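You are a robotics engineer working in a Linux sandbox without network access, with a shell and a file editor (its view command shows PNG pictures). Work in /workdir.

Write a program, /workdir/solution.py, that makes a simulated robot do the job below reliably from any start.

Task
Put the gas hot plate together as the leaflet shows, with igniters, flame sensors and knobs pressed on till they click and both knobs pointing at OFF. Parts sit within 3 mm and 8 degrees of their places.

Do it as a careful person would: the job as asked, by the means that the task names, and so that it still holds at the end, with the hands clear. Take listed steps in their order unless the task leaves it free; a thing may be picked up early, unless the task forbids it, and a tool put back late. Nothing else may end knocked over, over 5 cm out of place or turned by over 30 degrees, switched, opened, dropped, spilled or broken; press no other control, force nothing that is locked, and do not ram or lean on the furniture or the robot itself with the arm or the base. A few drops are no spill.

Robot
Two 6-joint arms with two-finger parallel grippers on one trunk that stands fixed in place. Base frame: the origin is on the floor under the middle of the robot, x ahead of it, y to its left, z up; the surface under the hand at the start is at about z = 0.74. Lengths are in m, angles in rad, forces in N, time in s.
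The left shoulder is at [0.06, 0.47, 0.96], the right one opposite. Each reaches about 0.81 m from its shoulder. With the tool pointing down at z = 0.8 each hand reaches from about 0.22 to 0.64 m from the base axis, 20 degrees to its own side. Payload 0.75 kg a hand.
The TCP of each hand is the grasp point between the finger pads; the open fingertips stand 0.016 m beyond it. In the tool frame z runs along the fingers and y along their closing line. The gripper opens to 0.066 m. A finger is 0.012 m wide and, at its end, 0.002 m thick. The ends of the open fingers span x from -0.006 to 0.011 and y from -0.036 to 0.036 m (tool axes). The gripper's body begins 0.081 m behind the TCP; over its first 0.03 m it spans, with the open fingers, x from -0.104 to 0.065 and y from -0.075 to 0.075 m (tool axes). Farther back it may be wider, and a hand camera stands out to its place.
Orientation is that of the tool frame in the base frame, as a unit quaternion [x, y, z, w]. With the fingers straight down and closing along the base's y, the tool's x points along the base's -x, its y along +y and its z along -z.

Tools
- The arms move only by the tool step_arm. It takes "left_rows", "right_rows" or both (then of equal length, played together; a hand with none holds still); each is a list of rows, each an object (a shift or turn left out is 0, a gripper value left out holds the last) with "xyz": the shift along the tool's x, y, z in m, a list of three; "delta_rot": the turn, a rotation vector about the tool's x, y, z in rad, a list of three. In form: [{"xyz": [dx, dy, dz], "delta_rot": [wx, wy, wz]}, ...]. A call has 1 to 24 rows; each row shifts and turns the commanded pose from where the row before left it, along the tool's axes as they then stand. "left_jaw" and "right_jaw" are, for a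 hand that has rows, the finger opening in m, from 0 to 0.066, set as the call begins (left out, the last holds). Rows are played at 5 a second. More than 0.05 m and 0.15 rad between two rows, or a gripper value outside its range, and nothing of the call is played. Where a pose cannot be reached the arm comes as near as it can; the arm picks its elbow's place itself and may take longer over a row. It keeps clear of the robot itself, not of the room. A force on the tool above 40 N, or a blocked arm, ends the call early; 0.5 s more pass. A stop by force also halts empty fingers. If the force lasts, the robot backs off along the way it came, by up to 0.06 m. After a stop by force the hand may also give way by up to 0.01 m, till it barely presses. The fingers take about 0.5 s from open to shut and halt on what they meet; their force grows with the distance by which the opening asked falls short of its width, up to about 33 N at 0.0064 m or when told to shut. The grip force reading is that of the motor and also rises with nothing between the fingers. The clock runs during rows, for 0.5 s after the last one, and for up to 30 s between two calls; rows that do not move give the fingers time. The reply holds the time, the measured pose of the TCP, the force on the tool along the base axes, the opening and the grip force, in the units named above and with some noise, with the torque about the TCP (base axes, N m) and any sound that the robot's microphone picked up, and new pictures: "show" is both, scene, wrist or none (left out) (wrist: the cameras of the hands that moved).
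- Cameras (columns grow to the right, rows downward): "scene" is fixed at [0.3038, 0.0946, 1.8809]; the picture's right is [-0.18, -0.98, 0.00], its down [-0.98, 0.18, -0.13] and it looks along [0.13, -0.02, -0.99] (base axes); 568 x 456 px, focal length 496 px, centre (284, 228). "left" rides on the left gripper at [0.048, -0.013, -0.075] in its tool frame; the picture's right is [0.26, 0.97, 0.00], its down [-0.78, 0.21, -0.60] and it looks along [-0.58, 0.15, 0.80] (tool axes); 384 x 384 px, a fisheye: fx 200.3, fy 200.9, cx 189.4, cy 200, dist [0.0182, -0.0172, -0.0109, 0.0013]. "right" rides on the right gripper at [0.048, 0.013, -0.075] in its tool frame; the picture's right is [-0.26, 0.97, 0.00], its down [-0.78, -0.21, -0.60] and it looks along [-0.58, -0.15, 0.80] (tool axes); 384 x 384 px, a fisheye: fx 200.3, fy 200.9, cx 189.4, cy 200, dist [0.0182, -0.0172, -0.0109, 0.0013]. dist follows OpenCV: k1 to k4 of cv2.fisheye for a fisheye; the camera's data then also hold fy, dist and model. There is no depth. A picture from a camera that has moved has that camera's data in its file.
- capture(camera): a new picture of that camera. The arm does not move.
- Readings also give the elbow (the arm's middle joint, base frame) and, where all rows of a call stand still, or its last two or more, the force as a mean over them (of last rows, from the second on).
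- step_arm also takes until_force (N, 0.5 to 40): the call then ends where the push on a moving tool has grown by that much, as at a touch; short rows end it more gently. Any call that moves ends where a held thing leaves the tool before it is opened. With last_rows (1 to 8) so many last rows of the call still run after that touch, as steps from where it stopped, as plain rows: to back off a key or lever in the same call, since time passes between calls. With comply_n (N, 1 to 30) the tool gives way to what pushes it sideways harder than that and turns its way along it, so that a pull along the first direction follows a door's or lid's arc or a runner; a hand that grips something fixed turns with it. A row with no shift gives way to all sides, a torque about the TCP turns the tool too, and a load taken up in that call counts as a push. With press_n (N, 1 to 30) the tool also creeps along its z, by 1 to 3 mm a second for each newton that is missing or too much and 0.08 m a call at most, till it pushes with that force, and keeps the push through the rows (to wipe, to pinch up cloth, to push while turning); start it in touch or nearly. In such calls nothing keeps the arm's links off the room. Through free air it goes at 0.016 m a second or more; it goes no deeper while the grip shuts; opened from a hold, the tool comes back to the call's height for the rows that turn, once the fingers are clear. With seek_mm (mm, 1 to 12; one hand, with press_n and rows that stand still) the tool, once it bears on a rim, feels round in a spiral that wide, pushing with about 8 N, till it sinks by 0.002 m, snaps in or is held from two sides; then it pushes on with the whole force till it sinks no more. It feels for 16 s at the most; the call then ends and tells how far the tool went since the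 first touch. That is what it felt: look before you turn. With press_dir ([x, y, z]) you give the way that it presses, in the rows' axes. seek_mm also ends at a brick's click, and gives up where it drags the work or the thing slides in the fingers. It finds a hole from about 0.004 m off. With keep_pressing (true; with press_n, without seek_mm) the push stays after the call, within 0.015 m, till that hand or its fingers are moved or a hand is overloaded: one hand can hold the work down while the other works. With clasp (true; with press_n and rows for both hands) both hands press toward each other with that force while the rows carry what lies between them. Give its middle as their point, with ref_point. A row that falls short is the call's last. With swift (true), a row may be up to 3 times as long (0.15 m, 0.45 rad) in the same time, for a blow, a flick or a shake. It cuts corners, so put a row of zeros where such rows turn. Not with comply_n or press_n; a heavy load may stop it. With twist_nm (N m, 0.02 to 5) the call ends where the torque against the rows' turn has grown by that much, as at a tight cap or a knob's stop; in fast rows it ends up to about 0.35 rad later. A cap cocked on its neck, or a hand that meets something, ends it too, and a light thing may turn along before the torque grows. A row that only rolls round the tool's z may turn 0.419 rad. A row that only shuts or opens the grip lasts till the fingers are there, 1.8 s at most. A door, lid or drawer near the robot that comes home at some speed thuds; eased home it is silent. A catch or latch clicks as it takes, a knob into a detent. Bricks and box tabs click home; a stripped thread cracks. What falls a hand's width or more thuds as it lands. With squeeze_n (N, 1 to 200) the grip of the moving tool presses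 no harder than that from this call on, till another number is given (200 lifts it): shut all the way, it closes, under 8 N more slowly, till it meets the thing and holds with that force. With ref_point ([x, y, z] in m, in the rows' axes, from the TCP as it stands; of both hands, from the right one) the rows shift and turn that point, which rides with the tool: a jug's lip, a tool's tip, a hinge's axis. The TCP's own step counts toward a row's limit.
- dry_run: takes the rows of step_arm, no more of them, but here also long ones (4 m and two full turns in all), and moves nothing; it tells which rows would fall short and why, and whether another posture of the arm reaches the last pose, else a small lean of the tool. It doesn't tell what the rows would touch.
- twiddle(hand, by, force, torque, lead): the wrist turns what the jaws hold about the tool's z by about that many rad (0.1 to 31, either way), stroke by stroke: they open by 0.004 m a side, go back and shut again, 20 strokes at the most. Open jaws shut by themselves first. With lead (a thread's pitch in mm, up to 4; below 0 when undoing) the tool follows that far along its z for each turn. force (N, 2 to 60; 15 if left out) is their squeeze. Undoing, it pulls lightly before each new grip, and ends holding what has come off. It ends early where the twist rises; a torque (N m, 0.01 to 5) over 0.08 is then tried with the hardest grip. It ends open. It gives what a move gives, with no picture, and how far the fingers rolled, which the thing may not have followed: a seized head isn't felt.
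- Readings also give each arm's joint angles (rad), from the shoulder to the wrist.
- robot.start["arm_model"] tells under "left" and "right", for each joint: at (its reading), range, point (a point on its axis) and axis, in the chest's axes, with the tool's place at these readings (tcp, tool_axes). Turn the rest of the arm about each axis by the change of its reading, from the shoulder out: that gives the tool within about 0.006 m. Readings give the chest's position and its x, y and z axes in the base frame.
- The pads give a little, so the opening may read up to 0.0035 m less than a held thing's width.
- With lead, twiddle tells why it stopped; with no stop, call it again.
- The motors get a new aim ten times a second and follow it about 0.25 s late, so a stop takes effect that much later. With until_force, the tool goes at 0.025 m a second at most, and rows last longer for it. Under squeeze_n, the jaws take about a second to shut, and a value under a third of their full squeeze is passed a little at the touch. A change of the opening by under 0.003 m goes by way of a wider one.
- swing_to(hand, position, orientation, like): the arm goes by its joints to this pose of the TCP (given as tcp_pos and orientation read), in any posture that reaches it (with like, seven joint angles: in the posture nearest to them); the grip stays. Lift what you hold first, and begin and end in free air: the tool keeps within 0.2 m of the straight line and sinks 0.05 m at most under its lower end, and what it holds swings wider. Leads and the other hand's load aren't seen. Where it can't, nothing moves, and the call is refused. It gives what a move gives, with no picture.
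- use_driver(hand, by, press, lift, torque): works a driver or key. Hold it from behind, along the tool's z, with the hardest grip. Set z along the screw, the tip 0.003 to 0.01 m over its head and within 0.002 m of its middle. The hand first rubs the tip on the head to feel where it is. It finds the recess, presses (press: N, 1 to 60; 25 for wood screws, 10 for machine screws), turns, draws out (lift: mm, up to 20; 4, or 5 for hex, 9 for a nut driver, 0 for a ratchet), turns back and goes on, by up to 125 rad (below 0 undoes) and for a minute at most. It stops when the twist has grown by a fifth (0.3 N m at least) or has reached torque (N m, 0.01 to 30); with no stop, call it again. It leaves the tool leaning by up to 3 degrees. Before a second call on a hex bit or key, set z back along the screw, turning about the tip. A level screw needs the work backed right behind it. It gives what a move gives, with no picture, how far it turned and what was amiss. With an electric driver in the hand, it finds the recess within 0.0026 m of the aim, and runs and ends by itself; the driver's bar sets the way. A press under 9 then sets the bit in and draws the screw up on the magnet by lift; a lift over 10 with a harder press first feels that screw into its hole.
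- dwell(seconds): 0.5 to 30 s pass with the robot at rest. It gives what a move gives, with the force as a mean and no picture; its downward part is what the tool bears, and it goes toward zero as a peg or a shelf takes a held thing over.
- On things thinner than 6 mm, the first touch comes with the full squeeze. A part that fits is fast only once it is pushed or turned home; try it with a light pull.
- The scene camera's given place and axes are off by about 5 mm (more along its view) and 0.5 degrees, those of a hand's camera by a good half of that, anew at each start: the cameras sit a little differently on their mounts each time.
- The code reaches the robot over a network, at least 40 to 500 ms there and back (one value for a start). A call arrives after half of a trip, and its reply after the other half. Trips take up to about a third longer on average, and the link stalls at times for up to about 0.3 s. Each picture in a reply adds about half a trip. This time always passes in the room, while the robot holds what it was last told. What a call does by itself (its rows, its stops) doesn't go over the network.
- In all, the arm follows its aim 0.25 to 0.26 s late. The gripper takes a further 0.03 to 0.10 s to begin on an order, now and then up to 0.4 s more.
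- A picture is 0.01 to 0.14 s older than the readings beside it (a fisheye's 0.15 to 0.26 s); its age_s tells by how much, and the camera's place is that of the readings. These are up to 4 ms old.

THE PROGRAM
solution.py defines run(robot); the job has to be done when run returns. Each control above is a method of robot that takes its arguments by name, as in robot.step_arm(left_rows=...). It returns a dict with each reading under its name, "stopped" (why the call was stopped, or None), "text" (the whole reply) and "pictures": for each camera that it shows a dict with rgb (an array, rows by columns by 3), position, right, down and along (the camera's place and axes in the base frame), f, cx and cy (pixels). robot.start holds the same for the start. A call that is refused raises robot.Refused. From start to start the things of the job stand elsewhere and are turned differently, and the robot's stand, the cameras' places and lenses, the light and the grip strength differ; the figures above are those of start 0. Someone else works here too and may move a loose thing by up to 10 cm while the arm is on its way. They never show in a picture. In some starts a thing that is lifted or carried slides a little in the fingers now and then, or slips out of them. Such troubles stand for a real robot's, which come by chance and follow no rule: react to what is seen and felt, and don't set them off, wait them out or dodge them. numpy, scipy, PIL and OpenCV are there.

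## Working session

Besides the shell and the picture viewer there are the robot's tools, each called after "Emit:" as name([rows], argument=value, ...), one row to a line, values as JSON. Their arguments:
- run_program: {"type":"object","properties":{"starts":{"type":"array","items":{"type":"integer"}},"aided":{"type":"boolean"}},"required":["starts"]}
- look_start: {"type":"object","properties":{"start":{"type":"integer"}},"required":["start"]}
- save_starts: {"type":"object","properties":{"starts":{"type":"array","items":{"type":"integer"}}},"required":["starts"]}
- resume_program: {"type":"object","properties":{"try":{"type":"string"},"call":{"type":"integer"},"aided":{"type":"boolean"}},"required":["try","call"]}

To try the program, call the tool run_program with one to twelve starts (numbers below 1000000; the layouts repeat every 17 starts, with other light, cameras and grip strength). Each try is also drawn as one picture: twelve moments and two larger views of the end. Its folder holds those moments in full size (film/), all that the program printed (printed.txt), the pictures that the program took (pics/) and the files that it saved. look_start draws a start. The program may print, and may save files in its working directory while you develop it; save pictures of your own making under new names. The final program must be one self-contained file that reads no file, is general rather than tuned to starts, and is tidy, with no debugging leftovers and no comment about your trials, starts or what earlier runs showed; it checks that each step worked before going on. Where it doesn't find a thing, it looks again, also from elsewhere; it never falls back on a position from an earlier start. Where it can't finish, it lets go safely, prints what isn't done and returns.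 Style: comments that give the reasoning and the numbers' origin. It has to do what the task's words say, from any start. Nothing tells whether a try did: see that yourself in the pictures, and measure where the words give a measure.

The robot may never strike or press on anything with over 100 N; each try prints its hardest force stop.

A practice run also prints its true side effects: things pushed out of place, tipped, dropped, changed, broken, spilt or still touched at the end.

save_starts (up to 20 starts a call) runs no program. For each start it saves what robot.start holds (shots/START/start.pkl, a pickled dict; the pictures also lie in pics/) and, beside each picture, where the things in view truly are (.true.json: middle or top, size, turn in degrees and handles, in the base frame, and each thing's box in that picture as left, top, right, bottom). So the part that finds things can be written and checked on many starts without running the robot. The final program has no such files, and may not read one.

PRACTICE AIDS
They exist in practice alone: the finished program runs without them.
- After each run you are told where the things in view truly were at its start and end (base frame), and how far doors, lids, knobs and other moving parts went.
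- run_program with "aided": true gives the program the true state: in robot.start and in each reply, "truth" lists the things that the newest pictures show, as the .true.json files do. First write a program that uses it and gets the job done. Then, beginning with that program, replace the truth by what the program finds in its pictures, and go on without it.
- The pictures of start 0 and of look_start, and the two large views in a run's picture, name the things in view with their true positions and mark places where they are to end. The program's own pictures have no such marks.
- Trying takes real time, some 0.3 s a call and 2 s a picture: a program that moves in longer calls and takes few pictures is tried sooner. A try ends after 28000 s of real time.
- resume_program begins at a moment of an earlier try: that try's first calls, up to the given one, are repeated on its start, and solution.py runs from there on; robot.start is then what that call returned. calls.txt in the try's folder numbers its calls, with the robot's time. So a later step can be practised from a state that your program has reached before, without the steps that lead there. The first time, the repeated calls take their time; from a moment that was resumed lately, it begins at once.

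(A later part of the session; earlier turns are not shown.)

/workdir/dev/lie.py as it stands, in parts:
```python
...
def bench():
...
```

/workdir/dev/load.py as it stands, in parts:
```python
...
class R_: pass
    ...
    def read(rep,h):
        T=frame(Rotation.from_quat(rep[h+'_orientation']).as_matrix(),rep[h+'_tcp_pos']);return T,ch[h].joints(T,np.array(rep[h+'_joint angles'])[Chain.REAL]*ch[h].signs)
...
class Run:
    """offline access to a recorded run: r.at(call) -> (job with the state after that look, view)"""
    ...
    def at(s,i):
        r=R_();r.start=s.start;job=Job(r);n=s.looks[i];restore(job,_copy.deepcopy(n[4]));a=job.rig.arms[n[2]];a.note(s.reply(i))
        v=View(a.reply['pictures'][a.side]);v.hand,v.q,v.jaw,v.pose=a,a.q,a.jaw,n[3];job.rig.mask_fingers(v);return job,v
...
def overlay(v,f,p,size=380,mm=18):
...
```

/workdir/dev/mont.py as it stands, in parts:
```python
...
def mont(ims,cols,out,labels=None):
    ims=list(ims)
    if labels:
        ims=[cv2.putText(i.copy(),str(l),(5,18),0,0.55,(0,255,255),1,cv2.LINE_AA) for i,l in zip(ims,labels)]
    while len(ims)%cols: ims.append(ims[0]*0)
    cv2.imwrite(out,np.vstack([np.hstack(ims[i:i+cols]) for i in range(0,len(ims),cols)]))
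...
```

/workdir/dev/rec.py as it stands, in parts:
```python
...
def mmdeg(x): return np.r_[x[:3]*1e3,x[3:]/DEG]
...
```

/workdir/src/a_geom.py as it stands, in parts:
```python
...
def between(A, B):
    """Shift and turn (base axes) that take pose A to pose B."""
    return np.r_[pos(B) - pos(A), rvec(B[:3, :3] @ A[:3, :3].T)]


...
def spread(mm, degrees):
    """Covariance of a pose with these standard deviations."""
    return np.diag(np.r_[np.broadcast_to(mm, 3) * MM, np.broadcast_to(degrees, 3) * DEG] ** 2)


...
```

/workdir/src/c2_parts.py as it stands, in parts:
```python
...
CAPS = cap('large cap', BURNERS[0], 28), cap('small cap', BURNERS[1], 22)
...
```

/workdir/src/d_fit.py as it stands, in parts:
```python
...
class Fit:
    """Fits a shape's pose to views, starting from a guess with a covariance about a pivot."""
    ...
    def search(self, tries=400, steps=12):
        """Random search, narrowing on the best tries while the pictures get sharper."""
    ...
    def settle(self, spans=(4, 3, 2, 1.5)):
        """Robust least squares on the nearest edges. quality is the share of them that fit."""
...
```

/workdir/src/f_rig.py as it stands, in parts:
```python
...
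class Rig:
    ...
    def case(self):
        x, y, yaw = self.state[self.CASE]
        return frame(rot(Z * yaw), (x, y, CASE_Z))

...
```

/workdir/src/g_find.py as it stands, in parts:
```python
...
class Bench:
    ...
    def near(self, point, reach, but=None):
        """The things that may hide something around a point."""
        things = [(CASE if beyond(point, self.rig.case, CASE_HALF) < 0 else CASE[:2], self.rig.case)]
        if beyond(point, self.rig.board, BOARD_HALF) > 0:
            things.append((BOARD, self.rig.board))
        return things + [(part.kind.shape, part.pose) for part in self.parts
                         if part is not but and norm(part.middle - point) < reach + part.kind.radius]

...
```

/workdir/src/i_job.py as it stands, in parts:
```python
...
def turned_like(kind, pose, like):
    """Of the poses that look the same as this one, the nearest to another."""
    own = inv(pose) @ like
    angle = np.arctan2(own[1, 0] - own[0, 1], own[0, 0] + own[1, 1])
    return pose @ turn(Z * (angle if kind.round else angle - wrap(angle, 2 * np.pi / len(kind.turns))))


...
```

Emit:
run_program(starts=[34,37,39,41,42,44,45,46])

```text
start 34: the program ran to its end; ended at 802 s after 319 calls; force stops 0; side effects: none; picture: runs/022_start34/film.png
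truly, at the start (base frame, m): chrome drip ring middle [0.41, 0.29, 0.759], turned -90.0 degrees; large burner head middle [0.359, 0.16, 0.764], turned 162.0 degrees; large burner cap middle [0.367, -0.013, 0.759], turned -75.0 degrees; iron grate middle [0.654, 0.359, 0.779], turned -19.0 degrees; chrome drip ring middle [0.368, -0.272, 0.759], turned 38.0 degrees; small burner head middle [0.322, -0.146, 0.756], turned -89.0 degrees; small burner cap middle [0.378, 0.071, 0.759], turned -136.0 degrees; iron grate middle [0.633, -0.301, 0.779], turned 17.0 degrees; white igniter middle [0.311, 0.029, 0.754], turned 7.0 degrees; copper flame sensor middle [0.455, 0.412, 0.766], turned 25.0 degrees; burner knob middle [0.325, 0.389, 0.759], turned 97.0 degrees; white igniter middle [0.307, -0.04, 0.754], turned 81.0 degrees; copper flame sensor middle [0.522, -0.351, 0.766], turned -77.0 degrees; burner knob middle [0.419, -0.427, 0.758], turned -75.0 degrees; hot plate job board middle [0.5, 0.01, 0.748], turned -90.0 degrees; hot plate case middle [0.555, 0.01, 0.791], turned -90.0 degrees
truly, at the end (base frame, m): chrome drip ring middle [0.568, 0.105, 0.821], turned -24.0 degrees; large burner head middle [0.566, 0.105, 0.832], turned -153.0 degrees; large burner cap middle [0.566, 0.105, 0.845], turned -43.0 degrees; iron grate middle [0.568, 0.106, 0.841], turned -90.0 degrees; chrome drip ring middle [0.567, -0.085, 0.821], turned 115.0 degrees; small burner cap middle [0.566, -0.086, 0.845], turned -123.0 degrees; iron grate middle [0.566, -0.085, 0.841], turned 1.0 degrees; white igniter middle [0.533, 0.105, 0.833], turned 39.0 degrees; burner knob middle [0.484, 0.04, 0.828], turned -89.0 degrees; copper flame sensor middle [0.597, -0.085, 0.834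], turned -123.0 degrees; burner knob middle [0.484, -0.02, 0.828], turned -90.0 degrees
small cap: it has moved
The hot plate is put together.

start 37: the program ran to its end; ended at 681 s after 298 calls; force stops 0; side effects: none; picture: runs/022_start37/film.png
truly, at the start (base frame, m): chrome drip ring middle [0.36, 0.29, 0.759], turned -90.0 degrees; large burner head middle [0.354, 0.155, 0.764], turned 77.0 degrees; large burner cap middle [0.34, -0.068, 0.759], turned -90.0 degrees; iron grate middle [0.576, 0.326, 0.779], turned 107.0 degrees; chrome drip ring middle [0.36, -0.27, 0.759], turned -90.0 degrees; small burner head middle [0.465, -0.35, 0.764], turned -84.0 degrees; small burner cap middle [0.276, 0.037, 0.755], turned -101.0 degrees; iron grate middle [0.61, -0.333, 0.779], turned -151.0 degrees; white igniter middle [0.346, 0.073, 0.766], turned 11.0 degrees; copper flame sensor middle [0.438, 0.396, 0.766], turned -123.0 degrees; burner knob middle [0.336, 0.399, 0.763], turned -72.0 degrees; white igniter middle [0.297, -0.011, 0.766], turned -164.0 degrees; copper flame sensor middle [0.403, -0.397, 0.766], turned -149.0 degrees; burner knob middle [0.288, -0.373, 0.763], turned -73.0 degrees; hot plate case middle [0.505, 0.01, 0.791], turned -90.0 degrees; hot plate job board middle [0.45, 0.01, 0.748], turned -90.0 degrees
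truly, at the end (base frame, m): chrome drip ring middle [0.515, 0.106, 0.821], turned -77.0 degrees; large burner head middle [0.517, 0.105, 0.832], turned 44.0 degrees; large burner cap middle [0.517, 0.105, 0.845], turned -76.0 degrees; iron grate middle [0.517, 0.106, 0.841], turned 90.0 degrees; chrome drip ring middle [0.516, -0.085, 0.821], turned -43.0 degrees; small burner cap middle [0.517, -0.084, 0.845], turned 94.0 degrees; iron grate middle [0.517, -0.085, 0.841], turned -89.0 degrees; white igniter middle [0.483, 0.105, 0.833], turned 25.0 degrees; burner knob middle [0.434, 0.04, 0.828], turned -90.0 degrees; burner knob middle [0.434, -0.02, 0.828], turned -91.0 degrees
The hot plate is put together.

start 39: the program ran to its end; ended at 740 s after 335 calls; force stops 0; side effects: none; picture: runs/022_start39/film.png
truly, at the start (base frame, m): chrome drip ring middle [0.383, 0.364, 0.759], turned -176.0 degrees; large burner head middle [0.371, 0.156, 0.764], turned 96.0 degrees; large burner cap middle [0.342, -0.03, 0.759], turned -122.0 degrees; iron grate middle [0.601, 0.386, 0.779], turned -84.0 degrees; chrome drip ring middle [0.364, -0.161, 0.759], turned -2.0 degrees; small burner head middle [0.425, -0.409, 0.752], turned 6.0 degrees; small burner cap middle [0.34, 0.068, 0.759], turned -76.0 degrees; iron grate middle [0.634, -0.297, 0.779], turned -14.0 degrees; white igniter middle [0.422, 0.113, 0.766], turned 141.0 degrees; copper flame sensor middle [0.47, 0.444, 0.766], turned 154.0 degrees; burner knob middle [0.357, 0.466, 0.763], turned -13.0 degrees; white igniter middle [0.385, 0.038, 0.766], turned -90.0 degrees; copper flame sensor middle [0.495, -0.305, 0.766], turned 81.0 degrees; burner knob middle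 [0.339, -0.328, 0.763], turned 148.0 degrees; hot plate job board middle [0.5, 0.06, 0.748], turned -90.0 degrees; hot plate case middle [0.555, 0.06, 0.791], turned -90.0 degrees
truly, at the end (base frame, m): chrome drip ring middle [0.566, 0.155, 0.821], turned -163.0 degrees; large burner head middle [0.567, 0.155, 0.832], turned 79.0 degrees; large burner cap middle [0.567, 0.154, 0.845], turned -90.0 degrees; iron grate middle [0.567, 0.156, 0.841], turned -91.0 degrees; chrome drip ring middle [0.569, -0.034, 0.821], turned -81.0 degrees; small burner head middle [0.567, -0.035, 0.832], turned -41.0 degrees; small burner cap middle [0.566, -0.035, 0.845], turned -123.0 degrees; iron grate middle [0.566, -0.036, 0.841], turned 0.0 degrees; white igniter middle [0.533, 0.155, 0.833], turned 112.0 degrees; burner knob middle [0.484, 0.09, 0.828], turned -95.0 degrees; burner knob middle [0.484, 0.03, 0.828], turned -91.0 degrees
The hot plate is put together.

start 41: the program ran to its end; ended at 810 s after 321 calls; force stops 0; side effects: none; picture: runs/022_start41/film.png
truly, at the start (base frame, m): chrome drip ring middle [0.36, 0.29, 0.759], turned -90.0 degrees; large burner head middle [0.34, 0.17, 0.764], turned -90.0 degrees; large burner cap middle [0.351, -0.05, 0.759], turned 168.0 degrees; iron grate middle [0.597, 0.359, 0.779], turned 115.0 degrees; chrome drip ring middle [0.345, -0.271, 0.759], turned -107.0 degrees; small burner head middle [0.368, -0.145, 0.764], turned 37.0 degrees; small burner cap middle [0.276, 0.094, 0.755], turned 106.0 degrees; iron grate middle [0.601, -0.279, 0.779], turned 84.0 degrees; white igniter middle [0.269, -0.002, 0.754], turned 121.0 degrees; copper flame sensor middle [0.433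, 0.397, 0.766], turned -25.0 degrees; burner knob middle [0.382, 0.39, 0.763], turned 116.0 degrees; white igniter middle [0.27, -0.054, 0.745], turned 91.0 degrees; copper flame sensor middle [0.453, -0.311, 0.766], turned -76.0 degrees; burner knob middle [0.404, -0.41, 0.763], turned -70.0 degrees; hot plate case middle [0.505, 0.01, 0.791], turned -90.0 degrees; hot plate job board middle [0.45, 0.01, 0.748], turned -90.0 degrees
truly, at the end (base frame, m): chrome drip ring middle [0.516, 0.106, 0.821], turned -93.0 degrees; large burner head middle [0.517, 0.105, 0.832], turned -90.0 degrees; large burner cap middle [0.517, 0.105, 0.845], turned 155.0 degrees; iron grate middle [0.517, 0.106, 0.841], turned 90.0 degrees; chrome drip ring middle [0.517, -0.085, 0.821], turned -44.0 degrees; small burner cap middle [0.516, -0.084, 0.845], turned -120.0 degrees; iron grate middle [0.518, -0.086, 0.841], turned 90.0 degrees; white igniter middle [0.483, 0.105, 0.833], turned 106.0 degrees; burner knob middle [0.434, 0.04, 0.828], turned -90.0 degrees; copper flame sensor middle [0.547, -0.085, 0.834], turned -27.0 degrees; burner knob middle [0.434, -0.02, 0.828], turned -90.0 degrees
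knob: it is not where it was
The hot plate is put together.

start 42: the program ran to its end; ended at 802 s after 369 calls; force stops 0; side effects: none; picture: runs/022_start42/film.png
truly, at the start (base frame, m): chrome drip ring middle [0.36, 0.34, 0.759], turned -90.0 degrees; large burner head middle [0.308, 0.204, 0.764], turned -40.0 degrees; large burner cap middle [0.34, -0.018, 0.759], turned -90.0 degrees; iron grate middle [0.546, 0.38, 0.779], turned 93.0 degrees; chrome drip ring middle [0.36, -0.22, 0.759], turned -90.0 degrees; small burner head middle [0.34, -0.1, 0.764], turned -90.0 degrees; small burner cap middle [0.276, 0.069, 0.755], turned 151.0 degrees; iron grate middle [0.53, -0.226, 0.779], turned -90.0 degrees; white igniter middle [0.27, 0.144, 0.745], turned 86.0 degrees; copper flame sensor middle [0.434, 0.441, 0.766], turned 58.0 degrees; burner knob middle [0.312, 0.449, 0.763], turned -89.0 degrees; white igniter middle [0.272, 0.005, 0.754], turned 111.0 degrees; copper flame sensor middle [0.5, -0.352, 0.766], turned 37.0 degrees; burner knob middle [0.405, -0.34, 0.763], turned 48.0 degrees; hot plate job board middle [0.45, 0.06, 0.748], turned -90.0 degrees; hot plate case middle [0.505, 0.06, 0.791], turned -90.0 degrees
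truly, at the end (base frame, m): chrome drip ring middle [0.516, 0.156, 0.821], turned -102.0 degrees; large burner head middle [0.517, 0.155, 0.832], turned 4.0 degrees; large burner cap middle [0.517, 0.155, 0.845], turned -76.0 degrees; iron grate middle [0.517, 0.156, 0.841], turned 90.0 degrees; chrome drip ring middle [0.517, -0.035, 0.821], turned -19.0 degrees; small burner head middle [0.517, -0.035, 0.832], turned -56.0 degrees; small burner cap middle [0.517, -0.035, 0.845], turned -72.0 degrees; iron grate middle [0.516, -0.035, 0.841], turned -90.0 degrees; white igniter middle [0.483, 0.155, 0.833], turned -53.0 degrees; burner knob middle [0.434, 0.09, 0.828], turned -91.0 degrees; burner knob middle [0.434, 0.03, 0.828], turned -91.0 degrees
igniter: it is not where it was
The hot plate is put together.

start 44: the program ran to its end; ended at 855 s after 414 calls; force stops 0; side effects: none; picture: runs/022_start44/film.png
truly, at the start (base frame, m): chrome drip ring middle [0.436, 0.299, 0.759], turned -98.0 degrees; large burner head middle [0.39, 0.17, 0.764], turned -90.0 degrees; large burner cap middle [0.409, -0.023, 0.759], turned -174.0 degrees; iron grate middle [0.645, 0.368, 0.779], turned 134.0 degrees; chrome drip ring middle [0.41, -0.27, 0.759], turned -90.0 degrees; small burner head middle [0.499, -0.449, 0.752], turned -6.0 degrees; small burner cap middle [0.351, 0.071, 0.759], turned 176.0 degrees; iron grate middle [0.649, -0.344, 0.779], turned 47.0 degrees; white igniter middle [0.318, -0.053, 0.745], turned -90.0 degrees; copper flame sensor middle [0.467, 0.426, 0.766], turned 135.0 degrees; burner knob middle [0.365, 0.42, 0.763], turned 27.0 degrees; white igniter middle [0.339, -0.109, 0.766], turned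 -72.0 degrees; copper flame sensor middle [0.445, -0.352, 0.766], turned 77.0 degrees; burner knob middle [0.326, -0.414, 0.759], turned 30.0 degrees; hot plate case middle [0.555, 0.01, 0.791], turned -90.0 degrees; hot plate job board middle [0.5, 0.01, 0.748], turned -90.0 degrees
truly, at the end (base frame, m): chrome drip ring middle [0.569, 0.104, 0.821], turned -149.0 degrees; large burner head middle [0.566, 0.105, 0.832], turned -135.0 degrees; large burner cap middle [0.566, 0.106, 0.845], turned -175.0 degrees; iron grate middle [0.566, 0.106, 0.841], turned 90.0 degrees; chrome drip ring middle [0.567, -0.086, 0.821], turned 2.0 degrees; small burner head middle [0.566, -0.085, 0.832], turned 71.0 degrees; small burner cap middle [0.566, -0.085, 0.845], turned 161.0 degrees; iron grate middle [0.567, -0.085, 0.841], turned 90.0 degrees; burner knob middle [0.484, 0.04, 0.828], turned -89.0 degrees; white igniter middle [0.537, -0.085, 0.833], turned -147.0 degrees; copper flame sensor middle [0.597, -0.085, 0.834], turned 17.0 degrees; burner knob middle [0.484, -0.02, 0.828], turned -91.0 degrees
drip ring: it does not sit right
The hot plate is put together.

start 45: the program ran to its end; ended at 781 s after 385 calls; force stops 0; side effects: none; picture: runs/022_start45/film.png
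truly, at the start (base frame, m): chrome drip ring middle [0.36, 0.24, 0.759], turned -90.0 degrees; large burner head middle [0.293, 0.116, 0.764], turned -54.0 degrees; large burner cap middle [0.29, -0.196, 0.759], turned -104.0 degrees; iron grate middle [0.586, 0.298, 0.779], turned 162.0 degrees; chrome drip ring middle [0.36, -0.32, 0.759], turned -90.0 degrees; small burner head middle [0.368, -0.186, 0.764], turned -170.0 degrees; small burner cap middle [0.34, 0.038, 0.759], turned -90.0 degrees; iron grate middle [0.56, -0.382, 0.779], turned -64.0 degrees; white igniter middle [0.384, 0.065, 0.766], turned 56.0 degrees; copper flame sensor middle [0.462, 0.364, 0.766], turned -96.0 degrees; burner knob middle [0.35, 0.355, 0.763], turned -115.0 degrees; white igniter middle [0.354, -0.04, 0.766], turned 96.0 degrees; copper flame sensor middle [0.416, -0.405, 0.766], turned -100.0 degrees; burner knob middle [0.329, -0.457, 0.763], turned -110.0 degrees; hot plate case middle [0.505, -0.04, 0.791], turned -90.0 degrees; hot plate job board middle [0.45, -0.04, 0.748], turned -90.0 degrees
truly, at the end (base frame, m): chrome drip ring middle [0.516, 0.056, 0.821], turned -151.0 degrees; large burner head middle [0.517, 0.055, 0.832], turned -69.0 degrees; large burner cap middle [0.516, 0.055, 0.845], turned 32.0 degrees; iron grate middle [0.517, 0.055, 0.841], turned 90.0 degrees; chrome drip ring middle [0.516, -0.136, 0.821], turned -124.0 degrees; small burner head middle [0.516, -0.135, 0.832], turned -140.0 degrees; small burner cap middle [0.516, -0.134, 0.845], turned -104.0 degrees; iron grate middle [0.516, -0.136, 0.841], turned 0.0 degrees; white igniter middle [0.483, 0.055, 0.833], turned 24.0 degrees; burner knob middle [0.434, -0.01,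 0.828], turned -90.0 degrees; white igniter middle [0.487, -0.135, 0.833], turned 81.0 degrees; copper flame sensor middle [0.547, -0.135, 0.834], turned -69.0 degrees; burner knob middle [0.434, -0.07, 0.828], turned -89.0 degrees
drip ring: the fingers missed it
drip ring: it is not where it was
The hot plate is put together.

start 46: the program ran to its end; ended at 1871 s after 539 calls; force stops 0; side effects: none; picture: runs/022_start46/film.png
truly, at the start (base frame, m): chrome drip ring middle [0.33, 0.344, 0.759], turned 75.0 degrees; large burner head middle [0.293, 0.209, 0.764], turned 153.0 degrees; large burner cap middle [0.306, 0.003, 0.759], turned -179.0 degrees; iron grate middle [0.554, 0.339, 0.779], turned -91.0 degrees; chrome drip ring middle [0.36, -0.22, 0.759], turned -90.0 degrees; small burner head middle [0.34, -0.1, 0.764], turned -90.0 degrees; small burner cap middle [0.34, 0.138, 0.759], turned -90.0 degrees; iron grate middle [0.55, -0.232, 0.779], turned -171.0 degrees; white igniter middle [0.38, 0.123, 0.766], turned -89.0 degrees; copper flame sensor middle [0.454, 0.37, 0.766], turned 34.0 degrees; burner knob middle [0.303, 0.475, 0.763], turned -33.0 degrees; white igniter middle [0.369, 0.032, 0.766], turned -120.0 degrees; copper flame sensor middle [0.401, -0.36, 0.766], turned 41.0 degrees; burner knob middle [0.357, -0.36, 0.763], turned -151.0 degrees; hot plate case middle [0.505, 0.06, 0.791], turned -90.0 degrees; hot plate job board middle [0.45, 0.06, 0.748], turned -90.0 degrees
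truly, at the end (base frame, m): chrome drip ring middle [0.517, 0.155, 0.821], turned 63.0 degrees; large burner head middle [0.516, 0.155, 0.832], turned 137.0 degrees; large burner cap middle [0.516, 0.155, 0.845], turned -149.0 degrees; iron grate middle [0.554, 0.339, 0.779], turned -91.0 degrees; chrome drip ring middle [0.517, -0.036, 0.821], turned -30.0 degrees; small burner head middle [0.517, -0.035, 0.832], turned -63.0 degrees; small burner cap middle [0.517, -0.034, 0.845], turned -84.0 degrees; iron grate middle [0.55, -0.232, 0.779], turned -171.0 degrees; white igniter middle [0.483, 0.155, 0.833], turned -119.0 degrees; copper flame sensor middle [0.551, 0.155, 0.834], turned 15.0 degrees; burner knob middle [0.303, 0.475, 0.763], turned -33.0 degrees; white igniter middle [0.487, -0.035, 0.833], turned -116.0 degrees; burner knob middle [0.357, -0.36, 0.763], turned -151.0 degrees
small cap: the way was cut short
small cap: it does not sit right
small cap: it is not where it was
Not on: small cap, grate, grate, knob, knob
```

```bash
cd /workdir && awk '/mount small cap/{f=1} f' runs/022_start46/trace.txt | cut -c1-230 | head -70
```

```text
229 === mount small cap -95 cpu 84 clock 543.7
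229 route small cap right tilt 30 0.5  q [ 1.1  1.   0.9 -0.   0.7  0.1]
230   travel left True [-2.2  0.8 -1. ]
232   travel right True [ 2.3 -0.3  1.7]
232   look@232 0.96 0.86 
232   spot small cap q0.86 m29 lean 0 [ 0.1  0.3 -0.4  0.   0.1 -0. ]
236   ease 4 True [ 0.4  0.1 -1. ]
236   look@236 0.97 0.88 
239   ease 3 True [ 0.3 -0.2 -0.1]
241   look@241 0.96 0.90 grip [-0.7 -0.1 -0.5  0.1 -0.2 -0.5] n1 q0.77 w42.7
242   ! heard: thud stopped in row 9 (right hand): the held thing left the tool; the commanded pose is now the measured one
242   travel right False [-55.4  69.5  11.1]
242   MISHAP the way was cut short
243 CIRCLE [0.5 0.  0.9] 3
246   travel right True [-0.9  0.7 -2.6]
246   look@246 0.61 0.76 
247   travel right True [-1.3  0.6 -2.5]
247   look@247 0.74 0.81 
248   travel right True [-0.5 -0.9 -1.4]
248   look@248 0.67 0.86 
248 found grate[ 100 -293   28]0 grate[104 278  28]1 knob[-147  415   12]0 knob[ -94 -421   13]0 ll cap[-102   63    8]0
248 route small cap right tilt 30 0.5  q [ 1.2  1.   1.  -0.2  0.7  0.6]
249   travel right True [0.6 1.8 4.1]
249   look@249 0.81 0.88 
249   spot small cap q0.79 m23 lean 0 [ 0.4  0.1 -0.4  0.1 -0.2  0. ]
254   ease 5 True [-0.1 -2.4 -3. ]
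254   look@254 0.97 0.92 
258   ease 4 True [-0.7 -0.1 -0.7]
260   look@260 0.93 0.94 grip [-1.3 -0.1 -0.2 -0.3 -0.2  2. ] n1 q0.61 w42.8
261   travel right True [ 1.1 -0.3 -7. ]
261   look@261 0.71 - grip [-1.4 -0.1 -0.2 -0.1 -0.5  1.1] n2 q0.75 w42.8 miss [ 0.4 -0.  20.4 -0.4 -0.1 -0. ]
266   ease 5 True [-1.  -0.3 -0.2]
266   look@266 0.72 - grip [  0.7  -0.1   2.6  -0.8 -13.6   2.3] n1 q0.74 w42.8 miss [ 0.5  1.4  6.5 10.1 -8.1 -0. ]
269   ease 3 True [0.4 0.3 0.6]
269   look@269 0.73 - grip [  0.7  -0.    2.6  -1.1 -13.4   2.7] n2 q0.41 w42.8 miss [ 0.5  0.2 10.5  0.2  0.2 -0. ]
271   land True [-0.2 -1.2 -0.4]
273   look@273 0.75 - 
273   judge small cap 1 0 0.67 0.82 [ 3.3  1.6 -2.2 -4.3 -5.4  0. ]
273 CIRCLE [ 0.5 -0.   0.8] 2
274   travel right True [-0.3 -0.3  0.1]
274   look@274 0.75 0.89 
275   travel right True [-0.5 -0.5 -0. ]
275   look@275 0.73 0.88 
275   judge small cap 1 0 0.67 0.85 [ 3.4  2.8 -2.5 -2.5 -4.7  0. ]
275   MISHAP it does not sit right
276 route small cap right tilt 20 0.1  q [ 0.8  0.9  0.9 -0.   1.   0. ]
277   travel right True [-1.5 -0.5 -4.6]
277   look@277 0.75 - 
277   spot small cap q0.56 m2 lean 0 [  1.1   0.2 -21.    2.5   4.7  -0. ]
277 route small cap right tilt 25 0.8  q [ 0.8  0.9  1.  -0.1  0.8  0.3]
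278   travel right True [-0.5 -0.4 -3.5]
278   look@278 0.65 - 
278   spot small cap q0.91 m-1 lean 29 [ -1.6  -4.    6.4 -24.2  16.3  -0. ]
278 route small cap right tilt 50 2.1  q [ 0.7  0.9  0.9  0.2  1.  -0.3]
279   travel right True [0.1 1.2 2.8]
279   look@279 0.74 - 
279   spot small cap q0.44 m-1 lean 0 [  5.5   7.2  -6.1  24.2 -16.3  -0. ]
279   MISHAP it is not where it was
280 CIRCLE [ 0.5 -0.   0.8] 3
281   travel right True [ 0.2  1.5 -0. ]
281   look@281 0.74 0.89 
282   travel right True [-2.1 -1.1 -3.1]
282   look@282 0.73 0.84 
283   travel right True [ 0.6 -0.1  1.6]
283   look@283 0.62 0.85 
283 found grate[ 100 -293   28]0 grate[104 278  28]1 knob[-147  415   12]0 knob[ -94 -421   13]0
283 SURVEY
283 OVERLOOK
284   travel right True [ 1.5 -0.2  0.8]
286   travel left True [-1.2  0.  -3.1]
```

```bash
cd /workdir && for s in 34 41 42 44 45; do echo "== $s"; grep -B7 -A3 MISHAP runs/022_start$s/trace.txt | cut -c1-170; done; grep judge runs/022_start39/trace.txt
```

```text
== 34
203   spot small cap q0.80 m26 lean 0 [ 13.  -20.9  -0.4  -0.1   0.1  -0. ]
203 route small cap right tilt 25 0.1  q [ 1.   0.9  1.1 -0.2  0.7  0.4]
204   travel right True [-0.2  0.9  0.1]
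204   look@204 0.69 0.86 
204   spot small cap q0.41 m-16 lean 0 [-0.  -0.   0.1 -0.  -0.   0. ]
209   ease 5 True [ 0.6  0.7 -0.2]
209   look@209 0.93 0.90 
209   MISHAP it has moved
210 CIRCLE [0.4 0.1 0.8] 3
211   travel right True [ 1. -1. -0.]
211   look@211 0.80 0.86 
== 41
272   judge grate 1 1 0.64 0.64 [ 1.4 -0.1 -0.1 -0.2 -0.3  0.3]
272 === mount knob 30 cpu 99 clock 668.9
272 route knob left tilt 0 1.1  q [-0.2  0.3  2.2 -0.   0.6 -0.7]
273   travel right True [0.5 1.8 0.4]
274   travel left True [ 1.8 -0.9  2. ]
274   look@274 - 0.92 
274   spot knob q0.00 m-49 lean 33 [-1.8 -5.8  9.2 -7.8 36.2 91.3]
274   MISHAP it is not where it was
275 CIRCLE [0.4 0.4 0.8] 3
276   travel left True [0.7 0.3 0.2]
276   look@276 - 0.89 
== 42
58   judge igniter 1 1 0.82 [ 0.4 -0.3  0.   0.   0.1 -0. ]
58 === mount igniter -95 cpu 61 clock 163.5
58 route igniter right tilt 20 0.6  q [ 1.1  1.   1.   0.3  1.3 -2.2]
61   travel left True [ 3.5 -0.1 -2.4]
63   travel right True [2.4 0.  1.2]
63   look@63 - 0.90 
63   spot igniter q0.44 m-6 lean 90 [  4.4  -4.2   5.2 -38.5 -81.4   0. ]
63   MISHAP it is not where it was
64 CIRCLE [0.3 0.  0.8] 3
66   travel right True [ 3.4 -0.3  1.9]
66   look@66 0.84 0.81 
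== 44
136   judge drip ring 1 0 0.66 0.68 [ 0.6 -2.9  0.   0.2  0.8 -0. ]
136 CIRCLE [0.6 0.1 0.8] 2
137   travel left True [-1.5  3.3 -4.7]
137   look@137 0.75 0.73 
138   travel left True [0.4 0.8 0.8]
138   look@138 0.74 0.75 
138   judge drip ring 1 0 0.71 0.71 [-0.1 -2.7 -0.2  1.1  0.  -0. ]
138   MISHAP it does not sit right
139 route drip ring left tilt 10 0.8  q [-0.6  0.9  0.9 -0.1  1.3  1.2]
140   travel left True [ 1.1  4.3 -3. ]
140   look@140 0.83 0.87 
== 45
140   travel left True [-1.1  0.5 -0.1]
141   travel right True [2.5 3.2 4. ]
141   look@141 0.70 0.89 
141   spot drip ring q0.71 m86 lean 2 [-0.2  0.6  0.1  2.6 -1.8 -0.1]
146   ease 5 True [ 0.1  0.2 -0.4]
146   look@146 0.66 0.86 
147   ease 1 True [-0.4  0.4  1.1]
149   MISHAP the fingers missed it
150 route drip ring right tilt 0 0.4  q [ 0.3  0.4  2.2  0.   0.7 -0.1]
151   travel right True [ 0.6 -0.9  0.6]
151   look@151 - 0.89 
151   spot drip ring q0.01 m-202 lean 0 [14.5  1.  -4.6 -1.4 -1.  -0. ]
151   MISHAP it is not where it was
152 CIRCLE [ 0.4 -0.3  0.8] 3
153   travel right True [ 1.3 -1.6  0.9]
153   look@153 0.58 0.87 
34   judge igniter 1 1 0.70 [ 0.8 -0.5  0.1  0.   0.   0. ]
56   judge igniter 1 1 0.51 [-1.3 -0.2 -0.  -0.  -0.   0. ]
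77   judge flame sensor 1 1 0.65 [ 0.4 -0.2 -0.   0.  -0.1  0. ]
105   judge flame sensor 1 1 0.88 [-0.7 -0.1 -0.1 -0.  -0.1 -0. ]
129   judge drip ring 1 1 0.63 0.65 [ 1.1 -1.8  0.1  0.2  0.2  0. ]
163   judge drip ring 1 1 0.77 0.78 [ 1.4  0.6  0.2  0.8 -0.   0. ]
181   judge large head 1 1 0.65 0.66 [ 0.2  1.9 -0.2  0.  -0.   0. ]
203   judge small head 1 1 0.72 0.70 [-0.4 -0.8 -0.3  0.   0.2  0. ]
223   judge large cap 1 1 0.78 0.78 [ 0.2 -0.7 -0.1 -0.  -0.1  0. ]
244   judge small cap 1 0 0.76 0.93 [ 2.4  2.3 -2.6 -1.9 -2.4  0. ]
246   judge small cap 1 1 0.79 0.83 [-0.1  0.  -0.1 -0.1  0.  -0. ]
266   judge grate 1 1 0.59 0.58 [ 0.2  0.3 -0.   0.3 -0.6 -0.7]
285   judge grate 1 1 0.69 0.69 [ 0.  -0.3 -0.2  0.1 -0.5  0.3]
305   judge knob 1 1 0.76 0.63 [ 0.1  0.  -0.4  0.2  0.1 -3.6]
326   judge knob 1 1 0.76 0.64 [ 1.2  0.2 -0.3 -0.   0.1 -1.9]
331   judge grate 1 1 0.65 0.65 [ 0.7  0.9  0.  -0.  -0.4 -0.7]
331   judge knob 1 1 0.76 0.65 [ 0.5 -0.2 -0.1  0.1 -0.1 -2. ]
334   judge grate 1 1 0.69 0.69 [-0.2 -0.2 -0.1  0.1 -0.2  0.5]
334   judge knob 1 1 0.89 0.93 [-0.4  1.3  0.   0.   0.  -1.2]
```

```bash
cd /workdir && export OMP_NUM_THREADS=1 OPENBLAS_NUM_THREADS=1 && cat > /tmp/a.py <<'E'
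exec(open('/workdir/dev/load.py').read())
ims=[];lab=[]
for run,calls in (('022_start46',(273,274,275)),('022_start39',(244,))):
    r=Run(run)
    for c in calls:
        job,v=r.at(c);kind=CAPS[1];place=job.rig.case@kind.seats[0];part=[p for p in job.bench.parts if p.kind is kind][0]
        others=job.bench.near(part.middle,kind.radius+.03,part)
        a=Fit([v],kind.shape,place,spread((2.5,2.5,.4),(.5,.5,4)),others).search().settle()
        b=Fit([v],kind.shape,part.pose,spread(4,7),others,part.middle).search().settle()
        for f in (a,b):
            ims.append(overlay(v,f,at(place,kind.middle),mm=36));lab.append(f'{run[-2:]}@{c} q{f.quality:.2f} m{f.merit:.0f}');print(lab[-1],mmdeg(between(place,turned_like(kind,f.pose,place))).round(1))
mont(ims,4,'/tmp/p.png',lab)
E
python3 /tmp/a.py
```

```text
46@273 q0.67 m13 [ 0.6  0.3 -0.1 -0.1  0.   0. ]
46@273 q0.82 m16 [ 3.3  1.6 -2.2 -4.3 -5.4  0. ]
46@274 q0.71 m8 [ 0.9  1.5  0.   0.  -0.1 -0. ]
46@274 q0.83 m10 [ 3.8  3.2 -2.9 -4.4 -3.8 -0. ]
46@275 q0.79 m11 [ 1.   1.8  0.   0.  -0.1 -0. ]
46@275 q0.86 m12 [ 3.8  3.6 -3.  -3.  -3.2  0. ]
39@244 q0.76 m23 [ 0.1  0.1 -0.2 -0.1 -0.  -0. ]
39@244 q0.93 m25 [ 2.4  2.3 -2.6 -1.9 -2.4  0. ]
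```

View /tmp/p.png

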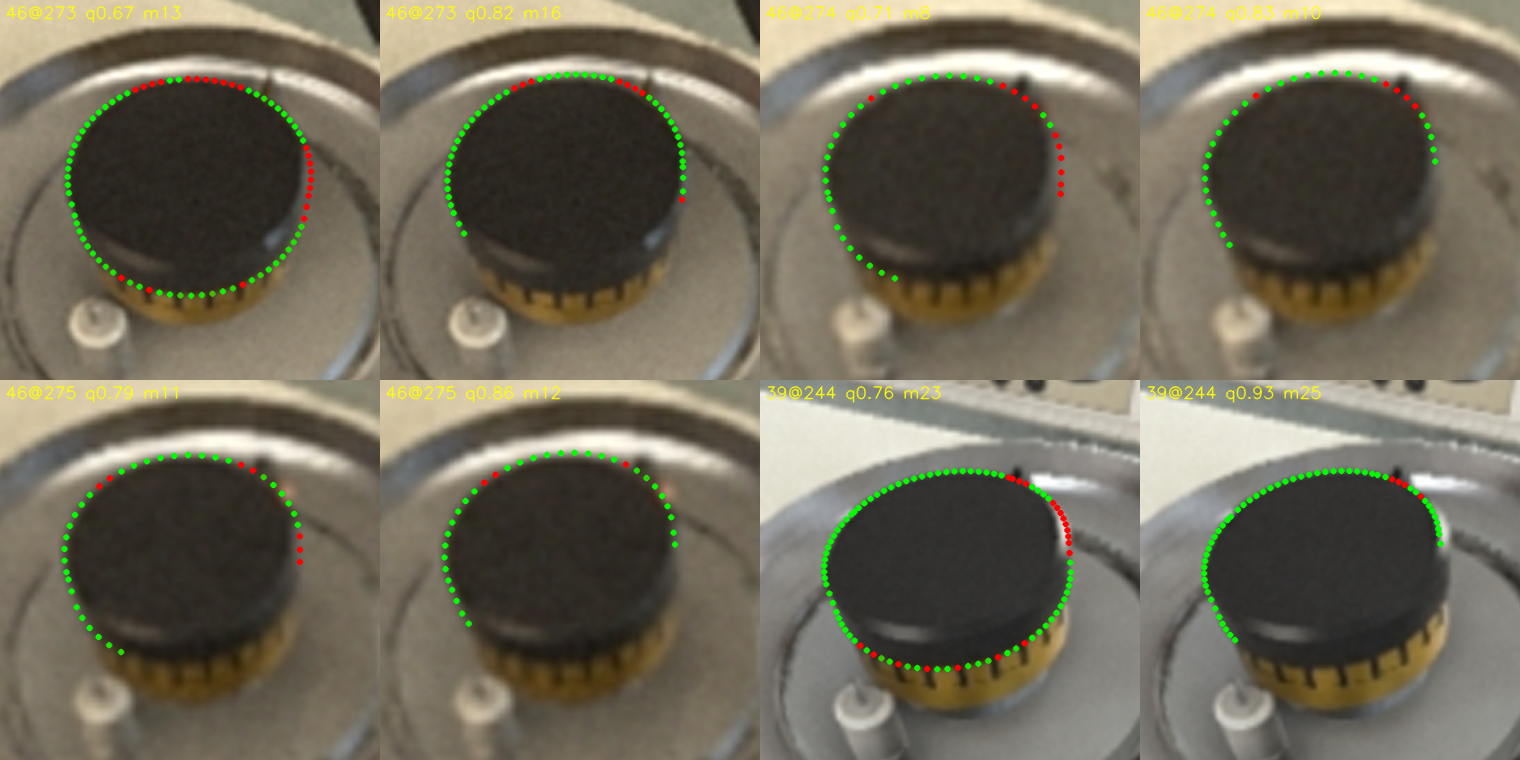

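```bash
cd /workdir && awk '/mount knob 30/{f=1} f' runs/022_start39/trace.txt | cut -c1-200 | head -36; grep -h "judge knob" runs/02[12]_*/trace.txt | sed 's/.*\[//; s/\]//' | awk '{printf "%s ", $NF}'; echo; grep -h "judge drip" runs/02[12]_*/trace.txt | sed 's/.*\[//; s/\]//' | awk '{printf "%.1f ", sqrt($1*$1+$2*$2)}'
```

```text
285 === mount knob 30 cpu 87 clock 615.0
285 route knob left tilt 10 1.0  q [-0.1  0.3  2.3  0.4  0.6 -1.7]
286   travel right True [1.5 0.2 3.2]
287   travel left True [ 4.6 -0.7  1.6]
287   look@287 - 0.91 
287   spot knob q0.75 m28 lean 0 [ 0.8 -0.  -1.1  0.   0.2 -0. ]
292   ease 5 True [ 6.4 -1.1  2.4]
292   look@292 - 0.91 
296   ease 4 True [ 0.6  0.8 -0.6]
298   look@298 - 0.91 grip [ 0.8  0.1 -0.9 -0.3 -0.6 -0.5] n1 q0.70 w11.1
299   travel left True [-1.   0.8 -0.5]
299   look@299 0.70 0.87 grip [ 0.8  0.1 -0.8 -0.6 -0.7 -0.4] n2 q0.52 w11.1 miss [-1.2  1.1 29.8  0.3  0.1 -0.2]
301   ease 2 True [-0.5 -0.  -0.3]
301   look@301 0.74 - grip [ 0.8  0.1 -0.8 -0.6 -0.7 -0.1] n3 q0.46 w11.1 miss [-0.5  0.1 12.3  0.3 -0.  -0.4]
303   ! heard: snap
303   land True [ 0.4  0.3 -0.2]
305   look@305 0.81 - 
305   judge knob 1 1 0.76 0.63 [ 0.1  0.  -0.4  0.2  0.1 -3.6]
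305 === mount knob -30 cpu 90 clock 657.5
305 route knob right tilt 45 4.8  q [ 0.6  0.7  1.7 -0.2  1.5  2.8]
306   travel left True [ 0.6  1.3 -0.8]
308   travel right True [1.9 2.4 2.8]
308   look@308 - 0.93 
308   spot knob q0.82 m37 lean 1 [-0.2 -1.2 -6.2 -8.7 -1.4  7.9]
308 route knob right tilt 45 5.2  q [ 0.7  0.8  1.7 -0.3  1.5  2.9]
309   travel right True [0.1 1.2 0.6]
309   look@309 - 0.92 
309   spot knob q0.82 m78 lean 0 [ 0.7  0.2  0.9  0.2 -0.3 -0. ]
311   ease 2 True [-0.6 -0.2  0.2]
311   look@311 - 0.81 
312   ease 1 True [0.  0.4 1. ]
314   look@314 - 0.86 grip [-0.2 -0.1  1.3  0.1 -0.8 -0.2] n1 q0.71 w11.1
316   travel right True [ 0.3 -1.5 -3.8]
316   look@316 0.69 0.82 grip [-0.2 -0.2  1.2 -0.4 -1.  -0.6] n2 q0.33 w11.1 miss [ 1.  -2.3 25.7 -0.5 -0.   0.9]
321   ease 5 True [-0.1 -0.8 -1.3]
321   look@321 0.73 0.79 grip [-0.2 -0.2  1.  -0.8 -1.1 -0.7] n3 q0.41 w11.1 miss [-0.3 -0.9 11.8  0.2 -0.1  0.6]
-1.2 0.1 0.2 -177.4 1.7 -3. -1.3 -0.4 -0. 2.4 -0.5 -0.7 -0. 3.5 0.8 -0.6 -178. 4.1 1.9 -0.4 0.4 -0.8 1.6 -0.5 -1. -0.1 -0.7 -0.4 0.2 -0.3 3.2 0.6 -0.5 -1.5 -0.7 -0.6 -1.6 0. 0.6 -3.6 -1.9 -2. -1.2 0.4 -0.8 0.1 3.8 -0.1 -1.1 -1.4 0. -4.2 -0. -1.5 -180. 2.2 0. -2.6 -1.9 -1. -0.3 0. 
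0.7 0.9 4.5 2.6 1.9 1.5 1.3 1.8 1.1 2.0 1.0 0.4 1.2 0.1 2.5 1.7 0.5 1.1 1.8 0.7 2.3 2.1 3.7 2.0 1.8 1.8 1.0 2.1 1.5 0.4 1.3 1.7 0.8 3.0 2.7 2.3 1.1 0.5 0.9 2.4 0.7 1.2 
```

```bash
cd /workdir && grep -A7 -E "judge knob.*-1(7|8)[0-9]" runs/02[12]_*/trace.txt | grep -E "judge knob|MISHAP" | cut -c1-140; grep -h MISHAP runs/02[12]_*/trace.txt | sed 's/.*MISHAP//' | sort | uniq -c; grep -E "ease" runs/022_*/trace.txt | sed 's/\[/ /; s/\]/ /' | awk '{d=sqrt($5*$5+$6*$6); if (d>2.5) print}' | cut -c1-100
```

```text
runs/021_start13/trace.txt:340   judge knob 1 0 0.99 0.99 [  -0.7   -1.2    0.    -0.1   -0.1 -177.4]
runs/021_start13/trace.txt-342   judge knob 1 1 0.85 0.77 [-0.3 -0.6 -0.   0.  -0.   1.7]
runs/021_start16/trace.txt:372   judge knob 1 0 0.87 0.92 [  -0.1   -1.6    0.    -0.1   -0.1 -178. ]
runs/021_start16/trace.txt-374   judge knob 1 1 0.90 0.81 [-0.  -0.9 -0.   0.2 -0.   4.1]
runs/022_start44/trace.txt:406   judge knob 1 0 0.99 0.99 [  -0.2   -1.     0.     0.     0.  -180. ]
runs/022_start44/trace.txt-408   judge knob 1 1 0.79 0.66 [ 0.  -0.5 -0.2  0.   0.   2.2]
      8  it did not click
      3  it does not sit right
      1  it has moved
     10  it is not where it was
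     12  no hold reaches it
      3  the case is not where it was
     37  the fingers met something
      6  the fingers missed it
     24  the way was blocked
      1  the way was cut short
runs/022_start39/trace.txt:292   ease 5 True   6.4 -1.1  2.4 
runs/022_start41/trace.txt:194   ease 5 True  -2.3 -1.4 -3.2 
runs/022_start42/trace.txt:129   ease 5 True  2.1 2.1 3.1 
runs/022_start42/trace.txt:145   ease 5 True  -4.1  4.4 -2.5 
runs/022_start44/trace.txt:264   ease 5 True  -2.3  1.6 -6.2 
runs/022_start44/trace.txt:295   ease 5 True  -8.9 -6.4 -7.2 
runs/022_start44/trace.txt:331   ease 5 True  2.9 0.9 5.8 
runs/022_start46/trace.txt:156   ease 5 True  2.1 2.4 1.8 
runs/022_start46/trace.txt:161   ease 5 True  -2.  -2.8 -4.1 
```

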